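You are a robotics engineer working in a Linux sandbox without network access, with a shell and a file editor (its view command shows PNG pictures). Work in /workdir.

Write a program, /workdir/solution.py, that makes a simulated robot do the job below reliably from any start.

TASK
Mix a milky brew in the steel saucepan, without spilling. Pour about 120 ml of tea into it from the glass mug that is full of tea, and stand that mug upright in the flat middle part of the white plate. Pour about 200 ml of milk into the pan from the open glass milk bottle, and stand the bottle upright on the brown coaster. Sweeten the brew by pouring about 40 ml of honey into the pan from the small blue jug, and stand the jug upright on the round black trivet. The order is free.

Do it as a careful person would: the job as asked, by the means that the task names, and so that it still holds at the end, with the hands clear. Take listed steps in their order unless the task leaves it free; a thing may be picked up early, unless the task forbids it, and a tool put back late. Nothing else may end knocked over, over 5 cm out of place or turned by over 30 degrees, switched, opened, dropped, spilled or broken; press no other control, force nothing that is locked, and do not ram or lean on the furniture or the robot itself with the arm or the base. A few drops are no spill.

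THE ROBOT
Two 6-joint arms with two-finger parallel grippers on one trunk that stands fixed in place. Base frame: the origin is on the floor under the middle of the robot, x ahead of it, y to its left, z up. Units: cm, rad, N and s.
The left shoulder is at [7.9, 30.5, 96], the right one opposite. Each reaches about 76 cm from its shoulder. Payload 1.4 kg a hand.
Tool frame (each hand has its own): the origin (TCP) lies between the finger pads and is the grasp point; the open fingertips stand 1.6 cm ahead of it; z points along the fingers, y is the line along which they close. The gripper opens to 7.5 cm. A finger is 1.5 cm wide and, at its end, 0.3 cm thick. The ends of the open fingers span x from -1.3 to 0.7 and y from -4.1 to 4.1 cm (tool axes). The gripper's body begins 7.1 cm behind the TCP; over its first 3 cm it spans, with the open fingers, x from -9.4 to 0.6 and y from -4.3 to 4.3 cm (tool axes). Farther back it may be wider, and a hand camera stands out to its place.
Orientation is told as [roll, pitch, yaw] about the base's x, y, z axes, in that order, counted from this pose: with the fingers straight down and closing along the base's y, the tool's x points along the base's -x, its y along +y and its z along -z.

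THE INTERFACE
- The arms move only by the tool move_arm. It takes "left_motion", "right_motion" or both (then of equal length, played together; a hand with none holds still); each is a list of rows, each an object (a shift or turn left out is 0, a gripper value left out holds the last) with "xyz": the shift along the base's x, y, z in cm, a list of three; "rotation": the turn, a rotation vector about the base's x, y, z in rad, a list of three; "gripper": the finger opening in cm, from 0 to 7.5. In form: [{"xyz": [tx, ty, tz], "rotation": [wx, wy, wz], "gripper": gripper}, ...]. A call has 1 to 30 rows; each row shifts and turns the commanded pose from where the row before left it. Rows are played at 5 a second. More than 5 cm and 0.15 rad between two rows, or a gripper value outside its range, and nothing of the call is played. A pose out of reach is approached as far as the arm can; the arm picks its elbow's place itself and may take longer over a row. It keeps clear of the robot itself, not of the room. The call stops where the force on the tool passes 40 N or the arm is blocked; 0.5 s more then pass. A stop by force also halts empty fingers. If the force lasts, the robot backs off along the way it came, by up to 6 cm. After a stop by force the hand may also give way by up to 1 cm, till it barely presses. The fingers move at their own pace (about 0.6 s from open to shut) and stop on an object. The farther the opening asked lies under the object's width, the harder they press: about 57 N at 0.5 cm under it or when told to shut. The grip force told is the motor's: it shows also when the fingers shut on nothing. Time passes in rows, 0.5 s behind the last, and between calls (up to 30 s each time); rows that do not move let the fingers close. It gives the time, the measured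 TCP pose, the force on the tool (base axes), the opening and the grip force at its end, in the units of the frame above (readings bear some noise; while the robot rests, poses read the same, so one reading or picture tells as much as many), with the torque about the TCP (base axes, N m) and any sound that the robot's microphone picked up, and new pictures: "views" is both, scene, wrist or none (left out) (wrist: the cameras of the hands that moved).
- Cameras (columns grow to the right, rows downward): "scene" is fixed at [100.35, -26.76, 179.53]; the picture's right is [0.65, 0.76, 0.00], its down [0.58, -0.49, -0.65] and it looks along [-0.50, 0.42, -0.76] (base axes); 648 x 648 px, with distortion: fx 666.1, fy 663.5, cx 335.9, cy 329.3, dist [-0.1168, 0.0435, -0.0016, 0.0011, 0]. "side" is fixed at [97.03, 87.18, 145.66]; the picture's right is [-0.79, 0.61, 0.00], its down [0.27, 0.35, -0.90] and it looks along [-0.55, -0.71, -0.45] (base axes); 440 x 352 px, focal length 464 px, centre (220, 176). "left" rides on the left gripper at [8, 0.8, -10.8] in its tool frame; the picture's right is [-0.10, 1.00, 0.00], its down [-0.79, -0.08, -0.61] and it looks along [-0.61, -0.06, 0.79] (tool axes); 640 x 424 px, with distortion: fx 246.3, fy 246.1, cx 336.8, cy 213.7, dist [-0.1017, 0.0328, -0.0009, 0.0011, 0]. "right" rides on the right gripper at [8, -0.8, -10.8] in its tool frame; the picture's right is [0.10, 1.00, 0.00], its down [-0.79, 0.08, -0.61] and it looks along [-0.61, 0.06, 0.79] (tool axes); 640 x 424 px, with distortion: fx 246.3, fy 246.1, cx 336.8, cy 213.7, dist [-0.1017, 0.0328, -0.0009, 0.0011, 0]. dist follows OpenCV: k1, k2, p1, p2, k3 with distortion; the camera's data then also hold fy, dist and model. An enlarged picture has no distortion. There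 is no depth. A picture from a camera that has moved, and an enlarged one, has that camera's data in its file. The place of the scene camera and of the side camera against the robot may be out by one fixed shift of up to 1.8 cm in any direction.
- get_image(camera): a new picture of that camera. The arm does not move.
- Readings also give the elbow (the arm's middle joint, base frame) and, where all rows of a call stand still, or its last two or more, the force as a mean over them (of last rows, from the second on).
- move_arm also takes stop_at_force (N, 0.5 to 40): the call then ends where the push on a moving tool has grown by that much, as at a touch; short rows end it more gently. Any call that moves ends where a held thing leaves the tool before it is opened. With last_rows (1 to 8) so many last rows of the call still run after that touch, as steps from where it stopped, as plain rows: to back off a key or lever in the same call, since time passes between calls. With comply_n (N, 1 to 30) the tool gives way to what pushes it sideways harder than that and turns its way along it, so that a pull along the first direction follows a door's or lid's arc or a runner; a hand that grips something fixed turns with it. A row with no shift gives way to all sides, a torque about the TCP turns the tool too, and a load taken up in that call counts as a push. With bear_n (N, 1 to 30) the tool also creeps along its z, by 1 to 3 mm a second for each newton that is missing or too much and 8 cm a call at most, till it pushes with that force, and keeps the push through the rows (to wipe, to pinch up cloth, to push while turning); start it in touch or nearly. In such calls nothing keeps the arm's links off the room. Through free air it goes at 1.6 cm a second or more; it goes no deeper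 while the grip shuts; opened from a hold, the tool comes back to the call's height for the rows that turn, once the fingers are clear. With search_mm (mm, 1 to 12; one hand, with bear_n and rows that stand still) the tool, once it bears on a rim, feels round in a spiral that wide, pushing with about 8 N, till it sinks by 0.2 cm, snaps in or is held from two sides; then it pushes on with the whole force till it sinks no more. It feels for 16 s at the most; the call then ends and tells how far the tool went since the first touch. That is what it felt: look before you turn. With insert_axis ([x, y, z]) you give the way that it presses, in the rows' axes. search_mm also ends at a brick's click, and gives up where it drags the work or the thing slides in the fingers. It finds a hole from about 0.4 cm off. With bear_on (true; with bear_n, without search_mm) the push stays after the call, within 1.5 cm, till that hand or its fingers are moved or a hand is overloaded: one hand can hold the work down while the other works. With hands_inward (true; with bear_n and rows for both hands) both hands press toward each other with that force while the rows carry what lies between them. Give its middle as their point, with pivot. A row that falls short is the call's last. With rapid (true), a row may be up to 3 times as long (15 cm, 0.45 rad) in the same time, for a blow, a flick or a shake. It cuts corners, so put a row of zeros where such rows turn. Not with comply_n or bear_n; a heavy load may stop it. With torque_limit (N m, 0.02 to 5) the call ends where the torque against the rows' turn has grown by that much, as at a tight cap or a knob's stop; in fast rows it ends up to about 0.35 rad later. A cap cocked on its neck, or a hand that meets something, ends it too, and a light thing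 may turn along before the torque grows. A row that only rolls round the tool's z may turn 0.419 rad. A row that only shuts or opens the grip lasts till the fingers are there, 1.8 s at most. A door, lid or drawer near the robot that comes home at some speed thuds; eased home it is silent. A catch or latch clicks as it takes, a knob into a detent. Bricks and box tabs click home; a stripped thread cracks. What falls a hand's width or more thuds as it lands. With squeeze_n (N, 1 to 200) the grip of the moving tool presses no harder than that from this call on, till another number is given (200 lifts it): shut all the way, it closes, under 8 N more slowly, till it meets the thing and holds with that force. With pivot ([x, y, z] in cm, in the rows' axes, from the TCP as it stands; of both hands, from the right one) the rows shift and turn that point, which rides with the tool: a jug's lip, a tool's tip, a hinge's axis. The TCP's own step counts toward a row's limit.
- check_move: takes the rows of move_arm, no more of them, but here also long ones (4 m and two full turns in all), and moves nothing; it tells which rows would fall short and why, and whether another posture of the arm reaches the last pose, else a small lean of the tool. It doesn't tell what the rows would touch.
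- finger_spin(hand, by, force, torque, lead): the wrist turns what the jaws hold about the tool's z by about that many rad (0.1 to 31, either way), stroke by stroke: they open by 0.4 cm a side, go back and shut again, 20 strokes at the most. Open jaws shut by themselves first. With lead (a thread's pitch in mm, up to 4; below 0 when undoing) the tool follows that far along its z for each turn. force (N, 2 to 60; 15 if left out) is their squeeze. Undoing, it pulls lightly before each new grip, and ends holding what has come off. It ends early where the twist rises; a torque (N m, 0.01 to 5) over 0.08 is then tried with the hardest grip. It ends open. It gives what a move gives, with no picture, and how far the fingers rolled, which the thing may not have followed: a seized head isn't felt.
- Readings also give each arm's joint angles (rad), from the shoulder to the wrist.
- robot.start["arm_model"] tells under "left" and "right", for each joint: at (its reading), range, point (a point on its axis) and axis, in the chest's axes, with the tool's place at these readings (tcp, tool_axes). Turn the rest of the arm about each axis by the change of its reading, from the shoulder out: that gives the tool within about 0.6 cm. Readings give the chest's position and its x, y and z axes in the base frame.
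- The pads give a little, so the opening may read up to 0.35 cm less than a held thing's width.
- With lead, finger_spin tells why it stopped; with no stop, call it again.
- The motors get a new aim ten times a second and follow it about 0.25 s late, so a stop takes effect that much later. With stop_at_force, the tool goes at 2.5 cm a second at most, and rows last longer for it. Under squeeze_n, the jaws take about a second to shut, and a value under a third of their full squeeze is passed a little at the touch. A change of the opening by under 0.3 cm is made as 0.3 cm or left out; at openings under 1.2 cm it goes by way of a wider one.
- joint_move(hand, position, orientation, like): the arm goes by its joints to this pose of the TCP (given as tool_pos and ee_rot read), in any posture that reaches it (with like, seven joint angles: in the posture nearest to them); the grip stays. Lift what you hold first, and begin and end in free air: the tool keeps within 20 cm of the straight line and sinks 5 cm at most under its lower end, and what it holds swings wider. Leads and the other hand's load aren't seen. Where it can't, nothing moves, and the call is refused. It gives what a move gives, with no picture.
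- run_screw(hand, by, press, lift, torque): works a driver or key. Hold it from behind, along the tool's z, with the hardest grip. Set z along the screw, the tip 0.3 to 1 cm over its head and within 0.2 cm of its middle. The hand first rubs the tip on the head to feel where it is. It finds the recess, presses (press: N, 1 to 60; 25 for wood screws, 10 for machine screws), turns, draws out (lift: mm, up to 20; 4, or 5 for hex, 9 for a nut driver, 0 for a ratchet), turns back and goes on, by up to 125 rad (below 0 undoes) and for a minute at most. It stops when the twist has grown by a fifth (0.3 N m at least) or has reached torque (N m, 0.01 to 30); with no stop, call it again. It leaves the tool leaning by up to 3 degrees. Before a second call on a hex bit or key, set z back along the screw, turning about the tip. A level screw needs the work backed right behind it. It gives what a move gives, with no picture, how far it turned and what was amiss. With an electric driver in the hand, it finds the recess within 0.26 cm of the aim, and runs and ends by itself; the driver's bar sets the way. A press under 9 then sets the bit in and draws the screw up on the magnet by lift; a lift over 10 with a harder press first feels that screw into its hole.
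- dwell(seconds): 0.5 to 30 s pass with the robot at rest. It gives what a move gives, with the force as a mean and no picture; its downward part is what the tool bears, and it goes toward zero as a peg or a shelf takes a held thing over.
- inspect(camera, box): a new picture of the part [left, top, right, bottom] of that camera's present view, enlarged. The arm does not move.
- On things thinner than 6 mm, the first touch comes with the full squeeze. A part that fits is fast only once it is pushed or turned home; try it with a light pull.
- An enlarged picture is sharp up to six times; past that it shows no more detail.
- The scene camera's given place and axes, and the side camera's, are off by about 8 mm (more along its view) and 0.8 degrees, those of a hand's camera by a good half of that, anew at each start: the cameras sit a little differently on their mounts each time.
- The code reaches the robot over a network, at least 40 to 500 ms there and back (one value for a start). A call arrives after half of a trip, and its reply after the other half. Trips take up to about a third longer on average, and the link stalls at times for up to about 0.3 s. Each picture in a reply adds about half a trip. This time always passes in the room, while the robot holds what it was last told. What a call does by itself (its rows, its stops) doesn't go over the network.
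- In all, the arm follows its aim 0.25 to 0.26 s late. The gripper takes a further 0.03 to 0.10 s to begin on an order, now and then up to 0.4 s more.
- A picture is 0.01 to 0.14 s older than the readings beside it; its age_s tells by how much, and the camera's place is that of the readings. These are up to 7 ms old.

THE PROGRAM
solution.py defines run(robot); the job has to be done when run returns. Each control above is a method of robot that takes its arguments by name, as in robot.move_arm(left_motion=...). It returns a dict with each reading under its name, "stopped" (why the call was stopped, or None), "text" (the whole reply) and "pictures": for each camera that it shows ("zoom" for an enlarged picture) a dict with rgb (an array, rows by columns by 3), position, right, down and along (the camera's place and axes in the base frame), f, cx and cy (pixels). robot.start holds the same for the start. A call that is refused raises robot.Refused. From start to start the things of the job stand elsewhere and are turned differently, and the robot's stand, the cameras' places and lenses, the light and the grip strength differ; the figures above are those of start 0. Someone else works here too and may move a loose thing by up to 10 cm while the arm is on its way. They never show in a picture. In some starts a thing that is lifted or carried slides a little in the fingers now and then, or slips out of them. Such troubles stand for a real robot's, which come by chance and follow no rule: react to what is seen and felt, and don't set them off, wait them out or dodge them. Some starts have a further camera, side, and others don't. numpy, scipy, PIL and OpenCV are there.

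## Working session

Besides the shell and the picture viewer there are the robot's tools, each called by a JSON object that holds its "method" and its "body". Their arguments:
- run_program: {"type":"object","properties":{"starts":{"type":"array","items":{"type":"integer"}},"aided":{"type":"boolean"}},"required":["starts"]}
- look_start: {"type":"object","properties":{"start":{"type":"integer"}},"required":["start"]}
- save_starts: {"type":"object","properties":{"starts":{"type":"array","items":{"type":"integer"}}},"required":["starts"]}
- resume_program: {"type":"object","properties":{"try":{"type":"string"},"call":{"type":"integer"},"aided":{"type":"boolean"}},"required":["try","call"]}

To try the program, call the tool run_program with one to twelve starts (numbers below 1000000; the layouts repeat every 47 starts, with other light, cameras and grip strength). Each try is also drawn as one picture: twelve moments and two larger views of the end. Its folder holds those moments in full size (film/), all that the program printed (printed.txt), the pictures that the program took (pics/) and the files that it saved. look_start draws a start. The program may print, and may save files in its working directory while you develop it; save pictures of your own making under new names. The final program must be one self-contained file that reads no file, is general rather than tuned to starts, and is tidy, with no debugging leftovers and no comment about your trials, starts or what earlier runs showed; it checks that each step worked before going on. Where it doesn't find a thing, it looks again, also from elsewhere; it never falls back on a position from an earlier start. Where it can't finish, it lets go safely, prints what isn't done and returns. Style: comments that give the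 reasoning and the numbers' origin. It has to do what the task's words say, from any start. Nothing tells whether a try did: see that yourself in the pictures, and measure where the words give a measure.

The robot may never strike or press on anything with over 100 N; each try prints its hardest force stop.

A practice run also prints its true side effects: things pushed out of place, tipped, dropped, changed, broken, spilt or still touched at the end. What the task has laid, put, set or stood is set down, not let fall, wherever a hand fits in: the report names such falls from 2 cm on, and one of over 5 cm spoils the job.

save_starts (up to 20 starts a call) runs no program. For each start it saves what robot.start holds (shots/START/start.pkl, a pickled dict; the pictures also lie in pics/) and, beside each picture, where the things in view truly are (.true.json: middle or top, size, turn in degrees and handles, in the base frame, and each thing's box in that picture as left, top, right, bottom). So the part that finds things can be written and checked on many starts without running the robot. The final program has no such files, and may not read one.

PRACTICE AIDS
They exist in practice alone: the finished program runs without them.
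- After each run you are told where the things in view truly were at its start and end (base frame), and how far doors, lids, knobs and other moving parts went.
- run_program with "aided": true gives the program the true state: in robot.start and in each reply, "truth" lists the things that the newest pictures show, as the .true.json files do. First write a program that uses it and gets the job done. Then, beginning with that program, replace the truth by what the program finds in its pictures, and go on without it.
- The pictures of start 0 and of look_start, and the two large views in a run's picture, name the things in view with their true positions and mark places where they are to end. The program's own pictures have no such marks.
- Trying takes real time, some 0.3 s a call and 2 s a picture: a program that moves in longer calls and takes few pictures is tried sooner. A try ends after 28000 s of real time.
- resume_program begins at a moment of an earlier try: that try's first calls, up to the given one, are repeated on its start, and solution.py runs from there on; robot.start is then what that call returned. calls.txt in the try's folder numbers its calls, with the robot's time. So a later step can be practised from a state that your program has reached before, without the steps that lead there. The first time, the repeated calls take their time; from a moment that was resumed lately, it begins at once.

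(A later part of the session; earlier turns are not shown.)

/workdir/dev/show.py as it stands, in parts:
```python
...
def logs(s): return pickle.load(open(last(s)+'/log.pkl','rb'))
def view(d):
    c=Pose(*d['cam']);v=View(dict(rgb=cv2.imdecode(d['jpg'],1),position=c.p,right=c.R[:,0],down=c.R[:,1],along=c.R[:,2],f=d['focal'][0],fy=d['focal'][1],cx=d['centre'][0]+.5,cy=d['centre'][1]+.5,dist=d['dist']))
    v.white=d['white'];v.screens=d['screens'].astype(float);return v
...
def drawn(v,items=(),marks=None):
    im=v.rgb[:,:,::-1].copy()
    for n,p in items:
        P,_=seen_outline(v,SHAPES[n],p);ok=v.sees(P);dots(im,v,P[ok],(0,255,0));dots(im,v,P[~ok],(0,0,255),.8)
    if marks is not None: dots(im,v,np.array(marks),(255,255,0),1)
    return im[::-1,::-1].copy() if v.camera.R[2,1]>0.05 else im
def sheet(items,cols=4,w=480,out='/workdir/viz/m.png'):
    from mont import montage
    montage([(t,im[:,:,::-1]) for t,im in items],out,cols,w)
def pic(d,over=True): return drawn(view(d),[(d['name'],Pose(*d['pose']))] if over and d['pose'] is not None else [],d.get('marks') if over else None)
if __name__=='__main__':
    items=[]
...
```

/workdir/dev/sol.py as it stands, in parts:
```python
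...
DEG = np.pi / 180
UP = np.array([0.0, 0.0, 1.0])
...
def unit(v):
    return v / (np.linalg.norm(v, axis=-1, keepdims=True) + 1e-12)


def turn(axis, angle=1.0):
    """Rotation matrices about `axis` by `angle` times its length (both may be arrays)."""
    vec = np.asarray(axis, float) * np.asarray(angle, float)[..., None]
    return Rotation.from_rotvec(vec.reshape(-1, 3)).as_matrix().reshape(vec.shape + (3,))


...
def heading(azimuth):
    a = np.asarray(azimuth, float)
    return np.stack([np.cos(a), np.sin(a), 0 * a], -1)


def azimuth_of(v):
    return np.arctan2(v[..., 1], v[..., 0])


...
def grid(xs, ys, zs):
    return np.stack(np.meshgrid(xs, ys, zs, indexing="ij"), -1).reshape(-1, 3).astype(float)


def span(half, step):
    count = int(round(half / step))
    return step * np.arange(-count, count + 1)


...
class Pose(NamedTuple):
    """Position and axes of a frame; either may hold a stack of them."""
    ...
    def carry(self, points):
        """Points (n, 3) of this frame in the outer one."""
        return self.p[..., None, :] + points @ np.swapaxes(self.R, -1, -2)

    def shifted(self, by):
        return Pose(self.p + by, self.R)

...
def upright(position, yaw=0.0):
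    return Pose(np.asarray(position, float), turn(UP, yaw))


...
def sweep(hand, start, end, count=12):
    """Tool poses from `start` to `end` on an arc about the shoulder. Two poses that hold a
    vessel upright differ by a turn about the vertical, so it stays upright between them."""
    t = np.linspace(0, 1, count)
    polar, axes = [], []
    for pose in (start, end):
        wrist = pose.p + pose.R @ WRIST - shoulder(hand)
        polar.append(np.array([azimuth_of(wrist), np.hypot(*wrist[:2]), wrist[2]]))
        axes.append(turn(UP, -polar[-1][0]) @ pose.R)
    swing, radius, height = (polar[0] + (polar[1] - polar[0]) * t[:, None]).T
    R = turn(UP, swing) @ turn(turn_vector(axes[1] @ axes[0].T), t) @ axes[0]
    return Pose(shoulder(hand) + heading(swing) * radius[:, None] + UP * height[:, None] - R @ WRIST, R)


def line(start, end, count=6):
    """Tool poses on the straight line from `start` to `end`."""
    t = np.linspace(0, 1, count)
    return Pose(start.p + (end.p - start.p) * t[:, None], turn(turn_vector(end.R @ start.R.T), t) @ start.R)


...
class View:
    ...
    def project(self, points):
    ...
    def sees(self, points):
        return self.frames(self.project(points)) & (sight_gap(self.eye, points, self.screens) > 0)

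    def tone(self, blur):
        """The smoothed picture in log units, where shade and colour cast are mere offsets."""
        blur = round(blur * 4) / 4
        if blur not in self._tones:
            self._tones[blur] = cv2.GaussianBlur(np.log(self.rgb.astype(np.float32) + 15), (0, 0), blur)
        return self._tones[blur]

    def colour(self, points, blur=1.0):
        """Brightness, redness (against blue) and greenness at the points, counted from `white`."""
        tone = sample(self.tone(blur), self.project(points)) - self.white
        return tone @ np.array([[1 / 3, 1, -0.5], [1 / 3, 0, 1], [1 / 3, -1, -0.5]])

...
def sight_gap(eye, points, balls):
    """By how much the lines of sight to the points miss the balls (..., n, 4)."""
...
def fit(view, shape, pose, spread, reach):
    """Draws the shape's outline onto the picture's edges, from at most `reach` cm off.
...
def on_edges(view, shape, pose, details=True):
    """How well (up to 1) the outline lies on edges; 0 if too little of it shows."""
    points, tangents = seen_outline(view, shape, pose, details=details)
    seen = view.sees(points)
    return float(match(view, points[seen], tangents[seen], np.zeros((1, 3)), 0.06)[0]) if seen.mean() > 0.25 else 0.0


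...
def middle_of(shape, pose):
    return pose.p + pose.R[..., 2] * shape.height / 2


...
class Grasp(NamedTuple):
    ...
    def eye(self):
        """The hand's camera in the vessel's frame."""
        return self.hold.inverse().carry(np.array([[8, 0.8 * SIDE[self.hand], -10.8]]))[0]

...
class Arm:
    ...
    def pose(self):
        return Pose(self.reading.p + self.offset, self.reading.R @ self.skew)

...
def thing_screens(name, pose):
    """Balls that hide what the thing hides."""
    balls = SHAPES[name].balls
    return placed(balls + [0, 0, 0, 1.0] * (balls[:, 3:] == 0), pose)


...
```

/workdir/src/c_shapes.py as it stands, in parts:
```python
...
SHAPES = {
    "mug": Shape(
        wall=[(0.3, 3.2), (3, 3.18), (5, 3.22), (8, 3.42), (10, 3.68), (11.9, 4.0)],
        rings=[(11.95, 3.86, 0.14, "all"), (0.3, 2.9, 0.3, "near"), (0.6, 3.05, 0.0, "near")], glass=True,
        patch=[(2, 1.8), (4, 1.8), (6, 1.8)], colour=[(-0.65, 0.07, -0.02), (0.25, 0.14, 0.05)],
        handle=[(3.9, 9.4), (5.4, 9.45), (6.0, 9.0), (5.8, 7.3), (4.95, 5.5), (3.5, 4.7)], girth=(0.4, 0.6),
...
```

View /workdir/viz/m.png

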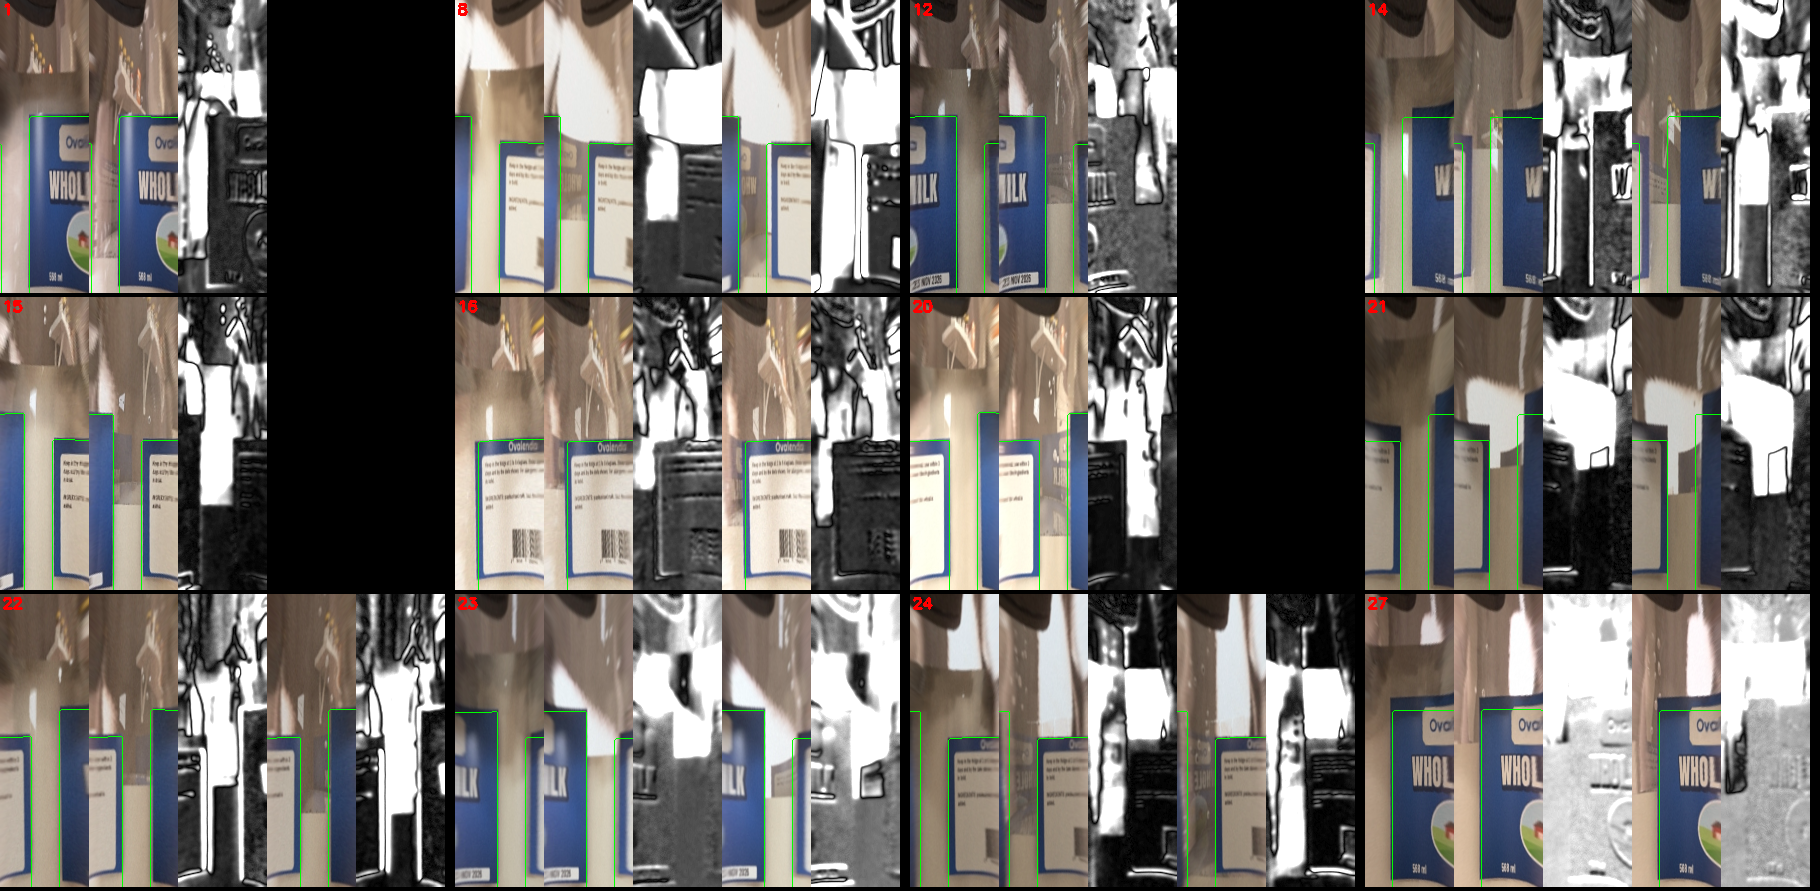

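```bash
cd /workdir/dev; export OMP_NUM_THREADS=1 OPENBLAS_NUM_THREADS=1; cat > t34.py <<'EOF'
from show import *
import time
sh=SHAPES['bottle']
def border():
    "points just inside and just outside of the labels' outer edges"
    ins,outs=[],[]
    for middle,half,bottom,top in sh.labels[:2]:
        for inset,L in ((0.07,ins),(-0.09,outs)):
            a=middle+np.linspace(-1,1,15)*(half-0.1);h=half-inset/3.6
            e=np.vstack([grid(a,[bottom+inset,top-inset],[0]),grid([middle-h,middle+h],np.linspace(bottom+.3,top-.3,7),[0])])
            L.append(heading(e[:,0])*3.6+e[:,1:2]*UP)
    return np.vstack(ins),np.vstack(outs)
IN,OUT_=border()
def contrast(v,poses):
    "poses: stack"
    a,b=poses.carry(IN),poses.carry(OUT_)
    red=lambda p:v.colour(p,0.75)[...,1]
    return np.tanh((red(b)-red(a))/0.3)
def label_fit(v,pose,depth=2.5,side=0.2,up=0.6,az=16):
    mid=pose.p+4.5*pose.R[:,2];al=unit(mid-v.eye);s=unit(np.cross(al,pose.R[:,2]));u=np.cross(s,al)
    best=(-9,None,None)
    shifts=grid(span(depth,0.2),span(side,0.1),span(up,0.07));W=shifts@np.array([al,s,u])
    for t in span(az*DEG,2*DEG):
        p=pose@upright(np.zeros(3),t)
        P=p.carry(IN);ok=((unit(IN*[1,1,0])@p.R.T*unit(v.eye-P)).sum(1)>0.25)&v.sees(P)
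        a=P[ok]+W[:,None];b=p.carry(OUT_[ok])+W[:,None]
        red=lambda p:v.colour(p,0.75)[...,1]
        sc=np.tanh((red(b)-red(a))/0.3).sum(1)/(ok.sum()+2)
        i=sc.argmax()
        if sc[i]>best[0]: best=(sc[i],p.shifted(W[i]),np.r_[shifts[i],t/DEG])
    return best
if __name__=='__main__':
  items=[]
  for r in sys.argv[1].split(','):
    L,V=logs(r)
    for i,d in enumerate(V):
        if d['name']=='bottle' and d['tag'] in sys.argv[2].split(','):
            v=view(d);p=Pose(*d['pose']);t0=time.time();s0=label_fit(v,p,0,0,0,0)[0];sc,q,x=label_fit(v,p)
            print(r,i,d['tag'],'dist',round(np.linalg.norm(p.p+4.5*UP-v.eye),1),round(s0,2),'->',round(sc,2),x,round(time.time()-t0,1),flush=True)
            items.append((f'{r}/{i}',drawn(v,[('bottle',q)])))
  sheet(items[:24],6,320)
EOF
python3 t34.py 029_start14,029_start21,029_start27,029_start1,029_start24 aim,home
```

```text
029_start14 13 aim dist 23.7 0.37 -> 0.68 [-1.6  -0.2  -0.21 10.  ] 0.2
029_start14 14 home dist 21.5 0.36 -> 0.7 [-1.4  -0.1  -0.21  8.  ] 0.2
029_start14 15 home dist 17.4 0.38 -> 0.64 [-0.4  -0.2  -0.07  8.  ] 0.1
029_start14 16 home dist 13.6 0.11 -> 0.77 [-0.6  -0.2   0.42 12.  ] 0.1
029_start14 17 home dist 13.5 0.26 -> 0.73 [-0.8  -0.2   0.28 10.  ] 0.1
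029_start14 18 home dist 13.4 0.28 -> 0.74 [-0.6  -0.2   0.21 12.  ] 0.1
029_start14 19 home dist 13.4 0.04 -> 0.67 [-0.4  -0.2   0.42 12.  ] 0.1
029_start21 19 aim dist 24.5 0.15 -> 0.29 [-2.4   0.   -0.63  4.  ] 0.2
029_start21 20 home dist 20.9 0.16 -> 0.3 [-1.8   0.2  -0.42  0.  ] 0.2
029_start21 21 home dist 16.9 0.18 -> 0.31 [-1.2  -0.1  -0.14  4.  ] 0.2
029_start21 22 home dist 13.4 0.19 -> 0.43 [-0.8  -0.2  -0.63  6.  ] 0.1
029_start21 23 home dist 13.6 0.19 -> 0.58 [-0.2   0.   -0.63  2.  ] 0.2
029_start21 24 home dist 13.7 0.01 -> 0.72 [-1.   -0.1  -0.28 12.  ] 0.2
029_start21 25 home dist 13.5 -0.14 -> 0.7 [-0.6   0.    0.35 10.  ] 0.2
029_start27 19 aim dist 22.2 0.53 -> 0.79 [-1.2   0.1  -0.14  0.  ] 0.1
029_start27 20 home dist 20.8 0.55 -> 0.65 [-1.2   0.   -0.14  2.  ] 0.1
029_start27 21 home dist 17.0 0.65 -> 0.78 [-0.6   0.   -0.07  2.  ] 0.1
029_start27 22 home dist 12.9 0.04 -> 0.82 [ 0.4  -0.1   0.56  0.  ] 0.1
029_start27 23 home dist 12.9 0.16 -> 0.83 [ 0.6  -0.1   0.63  0.  ] 0.1
029_start27 24 home dist 12.6 0.19 -> 0.82 [-0.6  -0.1   0.28  4.  ] 0.1
029_start27 25 home dist 12.7 0.36 -> 0.8 [-0.4   0.1   0.28  0.  ] 0.1
029_start1 19 aim dist 22.6 0.78 -> 0.78 [0.2 0.  0.  0. ] 0.1
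029_start1 20 home dist 21.8 0.78 -> 0.78 [0. 0. 0. 0.] 0.2
029_start1 21 home dist 17.9 0.81 -> 0.85 [ 0.  -0.1  0.   2. ] 0.1
029_start1 22 home dist 14.4 0.81 -> 0.81 [0. 0. 0. 0.] 0.1
029_start1 23 home dist 13.9 0.84 -> 0.86 [ 0.  -0.1  0.   2. ] 0.1
029_start1 24 home dist 13.5 0.83 -> 0.84 [ 0.  -0.1  0.   2. ] 0.1
029_start1 25 home dist 14.1 0.18 -> 0.83 [-0.4   0.    0.28  2.  ] 0.1
029_start24 16 aim dist 25.1 0.65 -> 0.71 [-0.2 -0.1  0.   2. ] 0.2
029_start24 17 home dist 22.3 0.72 -> 0.73 [-0.2 -0.1  0.   2. ] 0.2
029_start24 18 home dist 18.4 0.76 -> 0.77 [ 0.  -0.1  0.   2. ] 0.2
029_start24 19 home dist 15.0 0.68 -> 0.78 [-0.2 -0.1  0.   2. ] 0.1
029_start24 20 home dist 14.4 0.7 -> 0.74 [-0.2 -0.1  0.   2. ] 0.2
029_start24 21 home dist 14.2 0.75 -> 0.75 [0. 0. 0. 0.] 0.2
029_start24 22 home dist 14.0 0.69 -> 0.69 [0. 0. 0. 0.] 0.2
```

View /workdir/viz/m.png

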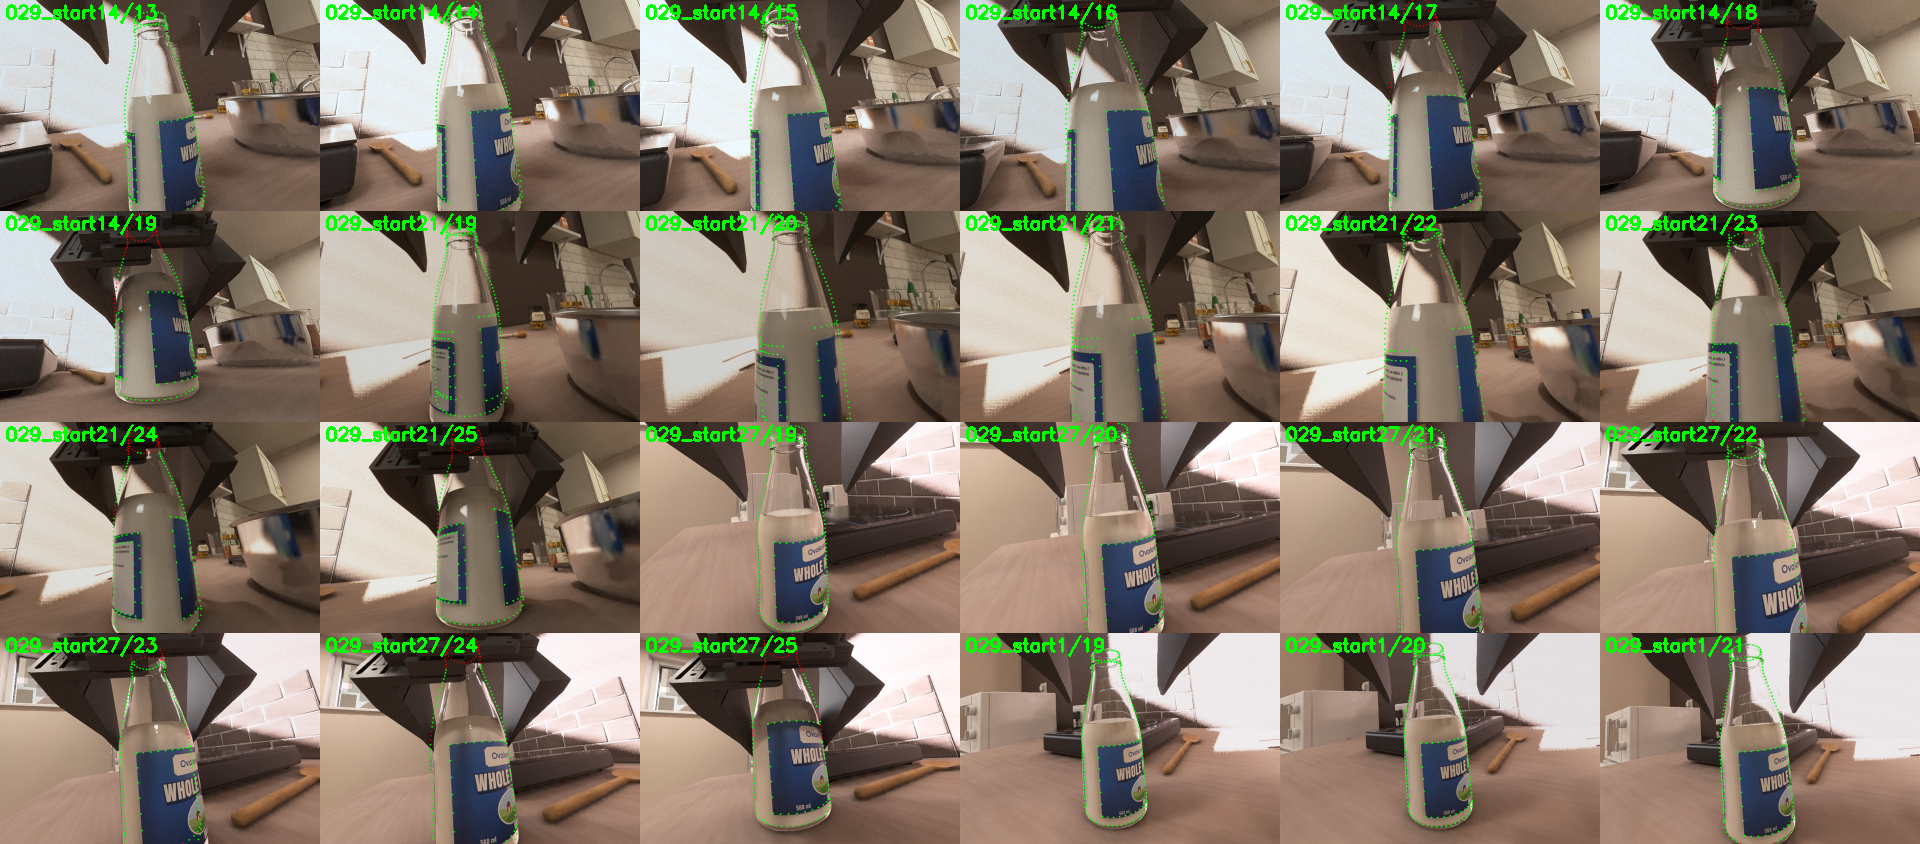

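```bash
cd /workdir/dev; export OMP_NUM_THREADS=1 OPENBLAS_NUM_THREADS=1; cat > t35.py <<'EOF'
from show import *
import time
def rays(view,pixels):
    xy=(pixels-view.centre)/view.focal
    if view.dist is not None: xy=cv2.undistortPoints(xy[:,None].astype(float),np.eye(3),np.array(view.dist,float))[:,0]
    return unit(np.c_[xy,np.ones(len(xy))])@view.camera.R.T
def plumb(view,draw=None):
    grey=np.clip(70*(view.tone(0.75).mean(-1)-2.7),0,255).astype(np.uint8)
    ends=cv2.createLineSegmentDetector(0,1.0,0.6,1.0).detect(grey)[0].reshape(-1,2,2)
    length=np.linalg.norm(ends[:,0]-ends[:,1],axis=1);ends,length=ends[length>12],length[length>12]
    a,b=rays(view,ends[:,0]),rays(view,ends[:,1])
    free=sight_gap(view.eye,view.eye+30*unit(a+b),view.screens)>0.3
    a,b,length,ends=a[free],b[free],length[free],ends[free]
    n,mid=unit(np.cross(a,b)),unit(a+b)
    def off(R):  # (...,3,3) -> (..., lines, 3)
        return np.abs(n@R)/np.sqrt(np.maximum(1-(mid@R)**2,0.05))
    def score(x,w):
        o=off(turn(x)).min(-1)
        return (np.exp(-0.5*o**2/(w**2+(0.25/length)**2))*np.minimum(length,80)).sum(-1)
    x=np.zeros(3)
    for half,step in ((8,1),(1,0.2)):
        xs=x+grid(span(half,step),span(half,step),span(half*1.5,step))*DEG
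        s=score(xs,0.7*step*DEG)
        if half==8: 
            far=np.linalg.norm((xs-xs[s.argmax()])[:,:2],axis=1)>2.1*DEG;ratio=s[far].max()/s.max()
        x=xs[s.argmax()]
    if draw is not None:
        o=off(turn(x))
        for e,oo,l in zip(ends,o,length):
            c=[(0,0,255),(0,255,0),(255,0,0)][oo.argmin()] if oo.min()<1.5*np.hypot(0.3*DEG,0.25/l) else (0,255,255)
            cv2.line(draw,tuple(e[0].round().astype(int)),tuple(e[1].round().astype(int)),c,2)
    return x,s.max(),ratio
if __name__=='__main__':
  items=[]
  for r in sys.argv[1].split(','):
    L,V=logs(r)
    for i,d in enumerate(V):
        if d['name']==sys.argv[3] and d['tag'] in sys.argv[2].split(','):
            v=view(d);p=Pose(*d['pose']);t0=time.time()
            v.screens=np.vstack([v.screens,thing_screens(d['name'],p)])
            im=v.rgb[:,:,::-1].copy();x,s,ratio=plumb(v,im)
            print(r,i,d['tag'],'room up seen',turn(x)[:2,2]/DEG,'yaw',round(x[2]/DEG,1),'vessel up',p.R[:2,2]/DEG,round(s),round(ratio,2),round(time.time()-t0,1),flush=True)
            items.append((f'{r}/{i}',im[::-1,::-1].copy()))
  sheet(items[::max(1,len(items)//16)][:16],4,480)
EOF
python3 t35.py 029_start14,029_start21,029_start27,029_start1,029_start24 aim,home,hold bottle
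```

```text
029_start14 13 aim room up seen [ 0.6 -2. ] yaw 0.0 vessel up [-2.03  1.31] 1866 0.72 0.2
029_start14 14 home room up seen [ 2.58 -3.41] yaw -0.6 vessel up [-0.05 -0.19] 1978 0.78 0.1
029_start14 15 home room up seen [ 2.38 -3.21] yaw -0.6 vessel up [ 0.23 -0.24] 1840 0.82 0.1
029_start14 16 home room up seen [ 2.18 -3.01] yaw -0.6 vessel up [-0.03 -0.31] 1533 0.6 0.1
029_start14 17 home room up seen [ 1.99 -3.  ] yaw -0.4 vessel up [ 0.13 -0.06] 1354 0.73 0.1
029_start14 18 home room up seen [ 2.19 -2.6 ] yaw -0.2 vessel up [ 0.27 -0.41] 1247 0.77 0.1
029_start14 19 home room up seen [ 2.39 -3.21] yaw -0.4 vessel up [ 0.17 -0.04] 1301 0.67 0.1
029_start14 20 hold room up seen [ 2.39 -3.21] yaw -0.4 vessel up [-0.  0.] 971 0.79 0.1
029_start14 21 hold room up seen [ 1.78 -3.41] yaw -0.6 vessel up [1.41 1.07] 1477 0.69 0.1
029_start14 22 hold room up seen [ 1.78 -3.41] yaw -0.6 vessel up [1.41 1.07] 1258 0.71 0.1
029_start14 23 hold room up seen [ 0.78 -3.  ] yaw -0.8 vessel up [ 0.2  -0.01] 492 0.97 0.1
029_start14 25 hold room up seen [ 1.41 -0.58] yaw 1.6 vessel up [-0.25  0.18] 389 0.96 0.1
029_start14 27 hold room up seen [ 0.61 -2.  ] yaw 0.6 vessel up [-0.72  0.03] 485 0.97 0.1
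029_start14 29 hold room up seen [ 0.76 -3.81] yaw -1.2 vessel up [0.3  0.05] 503 0.99 0.1
029_start14 31 hold room up seen [ 0.54 -4.4 ] yaw -1.6 vessel up [0.3  0.05] 541 0.92 0.1
029_start14 32 hold room up seen [ 2.39 -2.01] yaw -0.4 vessel up [-0.11 -0.14] 1621 0.71 0.1
029_start21 19 aim room up seen [-1.01 -2.99] yaw -0.4 vessel up [ 0.86 -1.13] 1197 0.58 0.1
029_start21 20 home room up seen [-1.81 -1.79] yaw -0.6 vessel up [ 0.   -0.06] 1056 0.67 0.1
029_start21 21 home room up seen [-1.81 -1.79] yaw -0.8 vessel up [-0.15 -0.23] 1283 0.65 0.1
029_start21 22 home room up seen [-1.81 -1.39] yaw -0.6 vessel up [-0.44 -0.41] 929 0.74 0.1
029_start21 23 home room up seen [-2.   -1.59] yaw -0.4 vessel up [-0.7  -0.66] 1018 0.75 0.1
029_start21 24 home room up seen [-2.   -1.39] yaw -0.4 vessel up [ 0.11 -0.2 ] 914 0.72 0.1
029_start21 25 home room up seen [-1.9  -2.11] yaw -5.6 vessel up [ 0.22 -0.23] 678 0.88 0.1
029_start21 26 hold room up seen [-1.79 -1.22] yaw 1.0 vessel up [0. 0.] 556 0.88 0.1
029_start21 27 hold room up seen [-2.2  -1.19] yaw -0.4 vessel up [-1.91 -0.72] 815 0.67 0.1
029_start21 28 hold room up seen [-2.21 -1.39] yaw -0.6 vessel up [-1.91 -0.72] 831 0.66 0.1
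029_start21 29 hold room up seen [-1.4   0.99] yaw 0.4 vessel up [-0.47 -0.01] 939 0.67 0.1
029_start21 31 hold room up seen [-0.95  2.62] yaw -2.0 vessel up [-0.77  0.03] 877 0.78 0.1
029_start21 33 hold room up seen [-1.18  2.01] yaw -1.4 vessel up [ 0.09 -0.04] 1062 0.73 0.1
029_start21 35 hold room up seen [-1.6  1. ] yaw 0.0 vessel up [0.02 0.08] 934 0.63 0.1
029_start21 37 hold room up seen [-1.6  1. ] yaw 0.0 vessel up [0.02 0.08] 945 0.72 0.1
029_start21 38 hold room up seen [-1.03 -2.79] yaw -1.2 vessel up [-0.06  0.04] 1480 0.88 0.1
029_start27 19 aim room up seen [ 0.61 -3.2 ] yaw 0.4 vessel up [ 0.43 -5.94] 1485 0.7 0.1
029_start27 20 home room up seen [0.38 3.8 ] yaw 0.6 vessel up [0.05 0.22] 1797 0.73 0.1
029_start27 21 home room up seen [0.38 3.2 ] yaw 0.6 vessel up [0.35 0.6 ] 1743 0.78 0.1
029_start27 22 home room up seen [0.19 3.  ] yaw 0.4 vessel up [-0.17  0.79] 1522 0.69 0.1
029_start27 23 home room up seen [0.19 3.2 ] yaw 0.4 vessel up [-0.18  0.87] 1621 0.66 0.1
029_start27 24 home room up seen [0.2 3.2] yaw 0.0 vessel up [-0.16  0.48] 1491 0.62 0.1
029_start27 25 home room up seen [0.2 3.2] yaw 0.0 vessel up [0.22 0.28] 1447 0.57 0.1
029_start27 26 hold room up seen [-0.01  3.2 ] yaw 0.4 vessel up [-0. -0.] 1302 0.68 0.1
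029_start27 27 hold room up seen [-0.21  2.8 ] yaw 0.6 vessel up [0.04 0.11] 1378 0.66 0.1
029_start27 28 hold room up seen [-0.21  2.8 ] yaw 0.6 vessel up [0.04 0.11] 1427 0.66 0.1
029_start27 29 hold room up seen [0.98 2.81] yaw 1.0 vessel up [ 0.43 -0.07] 998 0.94 0.1
029_start27 31 hold room up seen [1.18 2.61] yaw 0.8 vessel up [0.09 0.07] 965 0.92 0.1
029_start27 33 hold room up seen [1.18 2.61] yaw 0.8 vessel up [0.36 0.65] 850 0.87 0.1
029_start27 35 hold room up seen [1.18 1.81] yaw 1.0 vessel up [0.13 0.11] 1005 0.99 0.0
029_start1 19 aim room up seen [-0.19 -0.8 ] yaw 0.8 vessel up [ 0.64 -0.14] 1298 0.72 0.1
029_start1 20 home room up seen [-0.8 -0.8] yaw 0.6 vessel up [ 0.09 -0.13] 1327 0.72 0.1
029_start1 21 home room up seen [-1.  -0.8] yaw 0.2 vessel up [-0.08 -0.24] 1148 0.79 0.1
029_start1 22 home room up seen [-1.18 -1.61] yaw 1.2 vessel up [-0.45  0.11] 686 0.86 0.0
029_start1 23 home room up seen [-1.19 -2.01] yaw 0.8 vessel up [-0.05  0.45] 514 0.94 0.0
029_start1 24 home room up seen [-0.8 -1. ] yaw 0.2 vessel up [0.22 0.22] 730 0.9 0.0
029_start1 25 home room up seen [-1. -1.] yaw 0.4 vessel up [ 0.33 -0.17] 802 0.83 0.0
029_start1 26 hold room up seen [-0.79 -1.  ] yaw 0.6 vessel up [0. 0.] 559 0.95 0.0
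029_start1 27 hold room up seen [-2.   -0.81] yaw 0.6 vessel up [0.67 0.11] 470 0.78 0.0
029_start1 28 hold room up seen [-1.76 -1.45] yaw 3.4 vessel up [0.67 0.11] 506 0.89 0.0
029_start1 29 hold room up seen [-0.59  1.01] yaw -1.0 vessel up [ 0.16 -0.09] 333 1.0 0.1
029_start1 31 hold room up seen [-1.73  6.15] yaw 2.4 vessel up [ 0.48 -0.19] 331 0.98 0.1
029_start1 33 hold room up seen [-2.46  4.45] yaw 6.8 vessel up [-0.35 -0.29] 355 0.93 0.1
029_start1 35 hold room up seen [-1.94  6.14] yaw 2.6 vessel up [-0.35 -0.29] 357 0.95 0.1
029_start1 36 hold room up seen [-1.6  0.8] yaw 0.2 vessel up [ 0.68 -0.11] 2171 0.67 0.1
029_start24 16 aim room up seen [ 1.8 -0.2] yaw 0.0 vessel up [ 3.72 -1.48] 1058 0.81 0.1
029_start24 17 home room up seen [-1.8   1.21] yaw -0.4 vessel up [-0.25  0.11] 894 0.92 0.1
029_start24 18 home room up seen [-2.01  1.19] yaw 0.6 vessel up [-0.35  0.13] 1034 0.68 0.1
029_start24 19 home room up seen [-2.21  0.57] yaw 1.6 vessel up [-0.06 -0.38] 1057 0.88 0.1
029_start24 20 home room up seen [-2.19  1.41] yaw -0.4 vessel up [-0.28 -0.27] 1034 0.75 0.1
029_start24 21 home room up seen [-2.19  1.41] yaw -0.4 vessel up [0.45 0.09] 1047 0.74 0.1
029_start24 22 home room up seen [-2.6  1.6] yaw -0.2 vessel up [0.3  0.12] 1060 0.81 0.1
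029_start24 23 hold room up seen [-2.4  1. ] yaw -0.2 vessel up [0. 0.] 814 0.89 0.1
029_start24 24 hold room up seen [-2.81  1.58] yaw 0.8 vessel up [0.3  0.25] 1018 0.83 0.1
029_start24 25 hold room up seen [-2.8   1.01] yaw -0.4 vessel up [0.3  0.25] 972 0.84 0.1
029_start24 26 hold room up seen [-3.99 -4.39] yaw 0.0 vessel up [0.38 0.02] 531 0.79 0.0
029_start24 29 hold room up seen [-3.99 -4.39] yaw 0.0 vessel up [-0.24  0.08] 552 0.84 0.1
029_start24 31 hold room up seen [-2.41  1.99] yaw 0.6 vessel up [-0.53 -0.04] 680 0.94 0.1
029_start24 33 hold room up seen [-3.59 -4.19] yaw 0.0 vessel up [-0.38 -0.03] 581 0.98 0.1
029_start24 35 hold room up seen [-2.82  1.57] yaw 1.2 vessel up [-0.41 -0.  ] 553 0.98 0.1
029_start24 37 hold room up seen [-3.39 -3.6 ] yaw 0.2 vessel up [-0.53 -0.04] 691 0.98 0.1
```

View /workdir/viz/m.png

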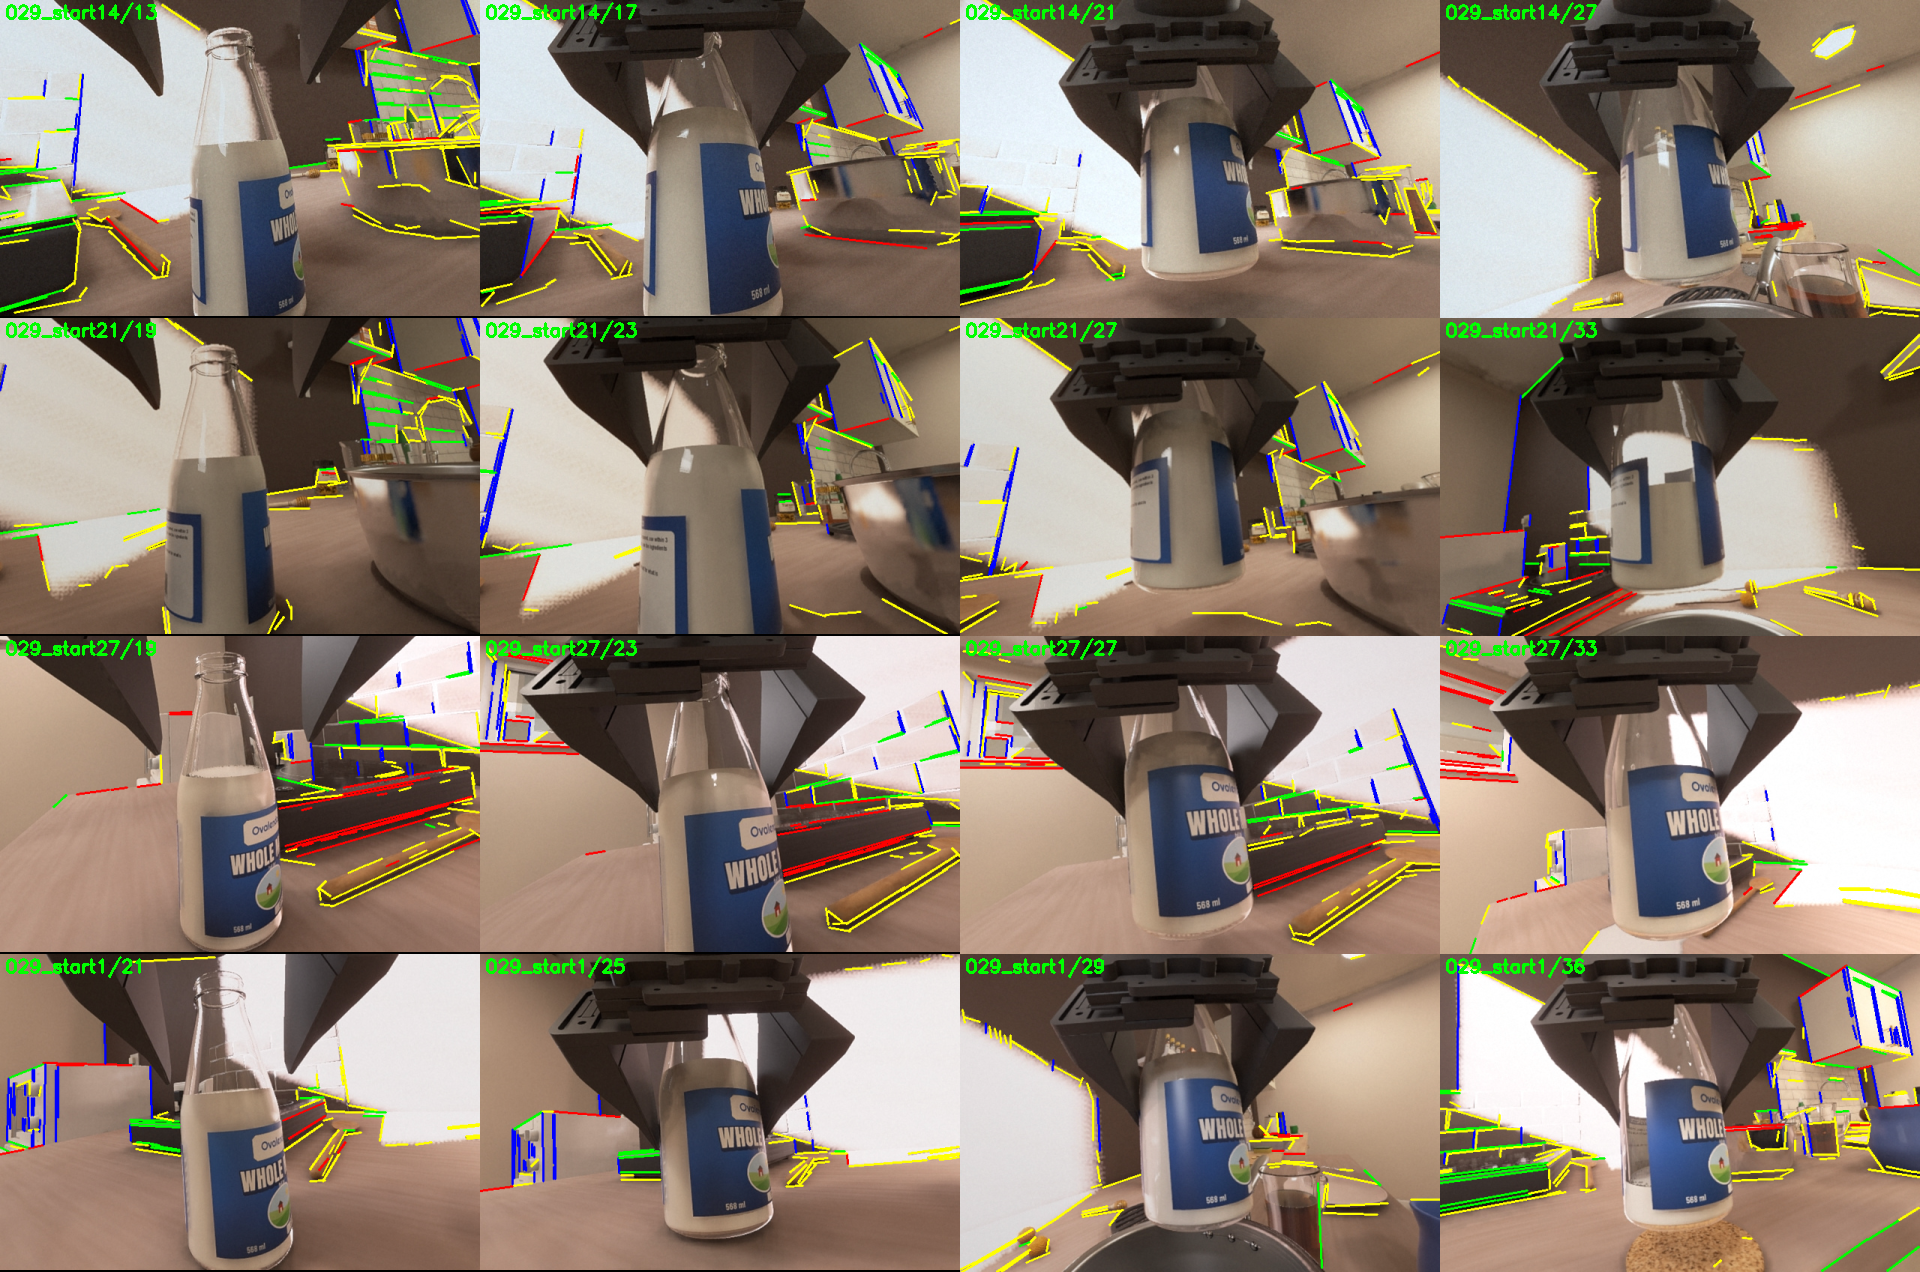

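```bash
cd /workdir/dev; export OMP_NUM_THREADS=1 OPENBLAS_NUM_THREADS=1; cat > t36.py <<'EOF'
from show import *
from t35 import rays
def plumb(view):
    grey=np.clip(70*(view.tone(0.75).mean(-1)-2.7),0,255).astype(np.uint8)
    ends=cv2.createLineSegmentDetector(0,1.0,0.6,1.0).detect(grey)[0].reshape(-1,2,2)
    length=np.linalg.norm(ends[:,0]-ends[:,1],axis=1)
    a,b=rays(view,ends[:,0]),rays(view,ends[:,1])
    free=(length>12)&(sight_gap(view.eye,view.eye+30*unit(a+b),view.screens)>0.3)
    n,mid,length=unit(np.cross(a,b))[free],unit(a+b)[free],length[free]
    def score(x,w):
        R=turn(x);o=(np.abs(n@R)/np.sqrt(np.maximum(1-(mid@R)**2,0.05))).min(-1)
        return np.exp(-0.5*o**2/(w**2+(0.25/length)**2))@np.minimum(length,80)
    xs=grid(span(7,0.35),span(7,0.35),span(2.5,0.5))*DEG
    s=score(xs,0.3*DEG);t=s-12*((xs/DEG/[3,3,1])**2).sum(1)
    x=xs[t.argmax()];far=np.linalg.norm((xs-x)[:,:2],axis=1)>1.8*DEG
    w=np.exp((t-t.max())/25);w/=w.sum();m=w@xs;sd=np.sqrt(w@((xs-m)**2))
    return m,s[t.argmax()],t.max()-t[far].max(),np.hypot(*sd[:2])
if __name__=='__main__':
  for r in sys.argv[1].split(','):
    L,V=logs(r)
    for name in sys.argv[2].split(','):
      row=[];sel=[d for d in V if d['name']==name and d['tag'] in('aim','home','hold')]
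      for k,d in enumerate(sel):
        nxt=sel[k+1]['tag'] if k+1<len(sel) else 'end'
        if d['tag']=='home' and nxt=='home' and sel[k-1]['tag']!='aim': continue
        if d['tag']=='hold' and k and sel[k-1]['tag']=='hold' and np.linalg.norm(sel[k-1]['cam'][0]-d['cam'][0])<1.5: continue
        v=view(d);p=Pose(*d['pose']);v.screens=np.vstack([v.screens,thing_screens(name,p)])
        x,s,margin,sd=plumb(v);H=turn(UP,azimuth_of(v.camera.R[:,2]));u=turn(x)[:,2]@H/DEG
        row.append(f"{d['tag'][:3]}({u[0]:.1f},{u[1]:.1f} ±{sd/DEG:.1f})"+(f"[{(p.R[:,2]@H/DEG)[0]:.1f},{(p.R[:,2]@H/DEG)[1]:.1f}]" if d['tag']=='aim' else ''))
      if row: print(r[4:],name,*row[:11],flush=True)
EOF
python3 t36.py $(ls ../runs | grep ^029 | tr '\n' ',' | sed 's/,$//') bottle,mug
```

```text
start1 bottle aim(-0.7,-0.5 ±0.2)[0.4,-0.5] hom(-1.0,-0.1 ±0.1) hom(-1.5,-0.3 ±0.3) hol(-1.4,-0.5 ±0.9) hol(-1.9,0.2 ±1.0) hol(-1.6,-0.2 ±1.9) hol(-1.6,0.1 ±0.1)
start1 mug aim(2.2,0.8 ±3.1)[1.4,0.2] hom(1.1,-0.3 ±3.2) hom(-1.7,0.4 ±2.2) hol(-2.7,0.2 ±0.8) hol(-2.7,-0.3 ±1.2) hol(-2.1,-1.8 ±0.2)
start12 bottle aim(0.2,0.5 ±0.3)[2.6,0.6] hom(-2.5,-0.4 ±0.2) hom(-2.6,-0.1 ±0.1) hol(-2.5,-0.5 ±0.3) hol(-2.8,-0.5 ±0.1) hol(-3.3,-0.2 ±0.5) hol(-2.6,-0.9 ±0.2)
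start12 mug aim(-1.5,0.2 ±2.0)[-2.2,0.6] hom(1.7,-1.3 ±3.5) hom(1.6,-0.7 ±1.5) hol(0.9,-1.8 ±0.5) hol(0.9,-1.1 ±0.1) hol(1.5,1.2 ±0.6)
start14 bottle aim(1.7,-1.4 ±0.0)[-2.4,-0.0] hom(4.1,-1.5 ±0.2) hom(3.7,-1.3 ±0.2) hol(3.8,-1.3 ±0.1) hol(3.5,-1.9 ±0.2) hol(1.3,-0.0 ±2.2) hol(2.9,-1.5 ±0.0)
start15 bottle aim(-0.1,-1.2 ±0.2)[2.1,-1.6] hom(-2.4,0.3 ±0.5) hom(-2.5,0.7 ±0.2) hol(-2.6,0.5 ±0.2) hol(-2.7,0.3 ±0.2) aim(0.6,-0.4 ±0.2)[2.3,-0.4] hom(-1.8,-0.1 ±0.1) hom(-2.2,-0.0 ±0.1) hol(-2.5,-0.3 ±0.8) hol(-3.2,-0.3 ±0.5) hol(-3.3,-0.4 ±0.3)
start16 bottle aim(-0.2,-0.3 ±0.6)[2.4,-0.3] hom(-2.1,0.2 ±0.3) hom(-2.5,-0.2 ±0.3) hol(-2.8,0.2 ±0.2) hol(-3.0,-0.2 ±0.4) hol(-1.9,-1.3 ±3.8) hol(-3.7,-0.9 ±0.4)
start16 mug aim(-0.2,-0.9 ±2.6)[-1.2,-0.8] hom(1.7,-1.5 ±3.7) hom(1.5,0.3 ±3.4) hol(0.9,0.4 ±0.5) hol(0.7,0.7 ±0.7) hol(0.6,2.3 ±0.1)
start20 bottle aim(-0.4,-0.6 ±1.5)[2.3,-0.6] hom(0.4,0.7 ±2.4) hom(-3.0,-0.3 ±0.2) hol(-3.0,-0.3 ±0.2) hol(-3.1,-0.7 ±0.1) hol(-1.0,-2.4 ±2.0) hol(-4.1,0.5 ±0.2)
start21 bottle aim(1.2,-3.1 ±0.2)[1.4,-0.4] hom(-0.3,-2.5 ±0.1) hom(-0.6,-2.4 ±0.5) hol(-0.8,-2.2 ±0.6) hol(-0.8,-2.4 ±0.2) hol(-0.8,1.5 ±0.2) hol(-0.9,-2.9 ±0.3)
start21 mug aim(-0.8,-1.1 ±0.3)[-1.9,-1.5] hom(1.1,0.2 ±3.0) hom(1.3,-0.2 ±2.6) hol(1.1,0.5 ±0.2) hol(0.6,0.3 ±0.2) hol(1.3,1.5 ±0.2)
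start22 bottle aim(-1.5,0.9 ±1.2)[0.2,0.7] hom(0.1,0.6 ±2.0) hom(-1.8,-0.3 ±0.2) hol(-2.2,-0.3 ±0.3) hol(-1.9,-0.7 ±0.3) hol(-2.8,0.4 ±1.8) hol(-2.0,-0.9 ±0.3)
start23 bottle aim(0.3,-0.2 ±0.1)[1.7,-0.3] hom(-1.3,-0.1 ±0.2) hom(-1.5,0.0 ±0.1) hol(-1.6,-0.0 ±0.2) hol(-2.3,0.3 ±0.2) hol(-1.7,0.9 ±0.2) hol(-2.4,-0.6 ±0.1)
start24 bottle aim(1.7,0.6 ±0.1)[3.9,0.7] hom(-2.1,-0.1 ±0.6) hom(-2.8,-0.1 ±0.3) hol(-2.5,-0.5 ±0.6) hol(-3.1,-0.4 ±0.5) hol(-5.7,-0.8 ±0.9)
start27 bottle aim(-2.6,-1.9 ±0.2)[-5.3,-2.8] hom(3.2,1.0 ±0.3) hom(3.0,1.0 ±0.1) hol(2.9,1.2 ±0.1) hol(2.5,1.1 ±0.2) hol(2.7,1.1 ±1.0)
start8 bottle aim(1.0,0.7 ±0.2)[2.7,0.9] hom(-1.7,-0.2 ±0.2) hom(-2.0,-0.4 ±0.1) hol(-2.1,-0.6 ±0.3) hol(-2.3,-0.9 ±0.3) hol(-2.5,-0.6 ±0.1) hol(-2.0,-0.6 ±0.2) aim(1.0,1.5 ±0.4)[3.1,1.6] hom(-2.2,-0.1 ±0.4) hom(-2.9,-0.5 ±0.2) hol(-2.7,-0.5 ±0.3)
start8 mug aim(-4.7,-0.8 ±0.9)[1.6,-0.6] hom(-1.3,-3.8 ±3.3) hom(-5.7,-0.5 ±1.3) hol(-5.5,-0.7 ±0.4) hol(-6.3,-0.2 ±0.5) hol(-4.2,1.2 ±0.2)
```

```bash
cd /workdir/dev; export OMP_NUM_THREADS=1 OPENBLAS_NUM_THREADS=1; cat > t37.py <<'EOF'
from show import *
from t36 import plumb
from t34 import label_fit,sh
items=[]
for r in sys.argv[1].split(','):
    L,V=logs(r)
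    sel=[d for d in V if d['name']=='bottle' and d['tag'] in('aim','home')]
    d=sel[int(sys.argv[2])]
    v=view(d);p=Pose(*d['pose']);own=copy.copy(v);own.screens=np.vstack([v.screens,thing_screens('bottle',p)])
    x,s,margin,sd=plumb(own);R=turn(x*[1,1,0])@turn(UP,azimuth_of(p.R[:,0]))
    q=Pose(p.p+4.5*p.R[:,2]-4.5*R[:,2],R)
    sc,q,y=label_fit(v,q,2.5,0.3,0.8)
    q2,_=fit(v,sh,q,[0.3]*3+[0.003,0.003,0.05],0.2)
    al=unit(q.p+4.5*UP-v.eye)
    print(r,round(sd/DEG,1),round(sc,2),y,'fit moves along',round((q2.p-q.p)@al,2),(q2.p-q.p),round(on_edges(v,sh,p),2),round(on_edges(v,sh,q2),2))
    im=drawn(v,[('bottle',q)]);u=v.size-v.project(middle_of(sh,q));x0=int(np.clip(u[0]-110,0,420))
    items.append((r[4:],im[:,x0:x0+220].copy()))
sheet(items,4,480)
EOF
python3 t37.py 029_start1,029_start12,029_start23,029_start27,029_start14,029_start8,029_start24,029_start21 1
```

```text
029_start1 0.1 0.77 [0. 0. 0. 0.] fit moves along 0.02 [0.01 0.02 0.01] 0.53 0.53
029_start12 0.2 0.79 [-0.2   0.    0.07  0.  ] fit moves along 0.14 [ 0.12 -0.05 -0.06] 0.51 0.48
029_start23 0.2 0.78 [-0.2 -0.2  0.   4. ] fit moves along 0.32 [ 0.38 -0.01 -0.06] 0.51 0.5
029_start27 0.3 0.69 [-0.8   0.   -0.28  2.  ] fit moves along 0.14 [ 0.14  0.07 -0.07] 0.46 0.56
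029_start14 0.2 0.79 [-1.2  -0.2  -0.35 10.  ] fit moves along 0.15 [ 0.12 -0.07 -0.05] 0.44 0.53
029_start8 0.2 0.79 [-0.2   0.    0.07  0.  ] fit moves along 0.18 [ 0.16  0.04 -0.09] 0.55 0.52
029_start24 0.6 0.72 [-0.2   0.    0.07  0.  ] fit moves along 0.24 [ 0.18 -0.11 -0.11] 0.59 0.55
029_start21 0.1 0.36 [-1.4   0.1  -0.28  2.  ] fit moves along 0.13 [ 0.24  0.25 -0.3 ] 0.32 0.3
```

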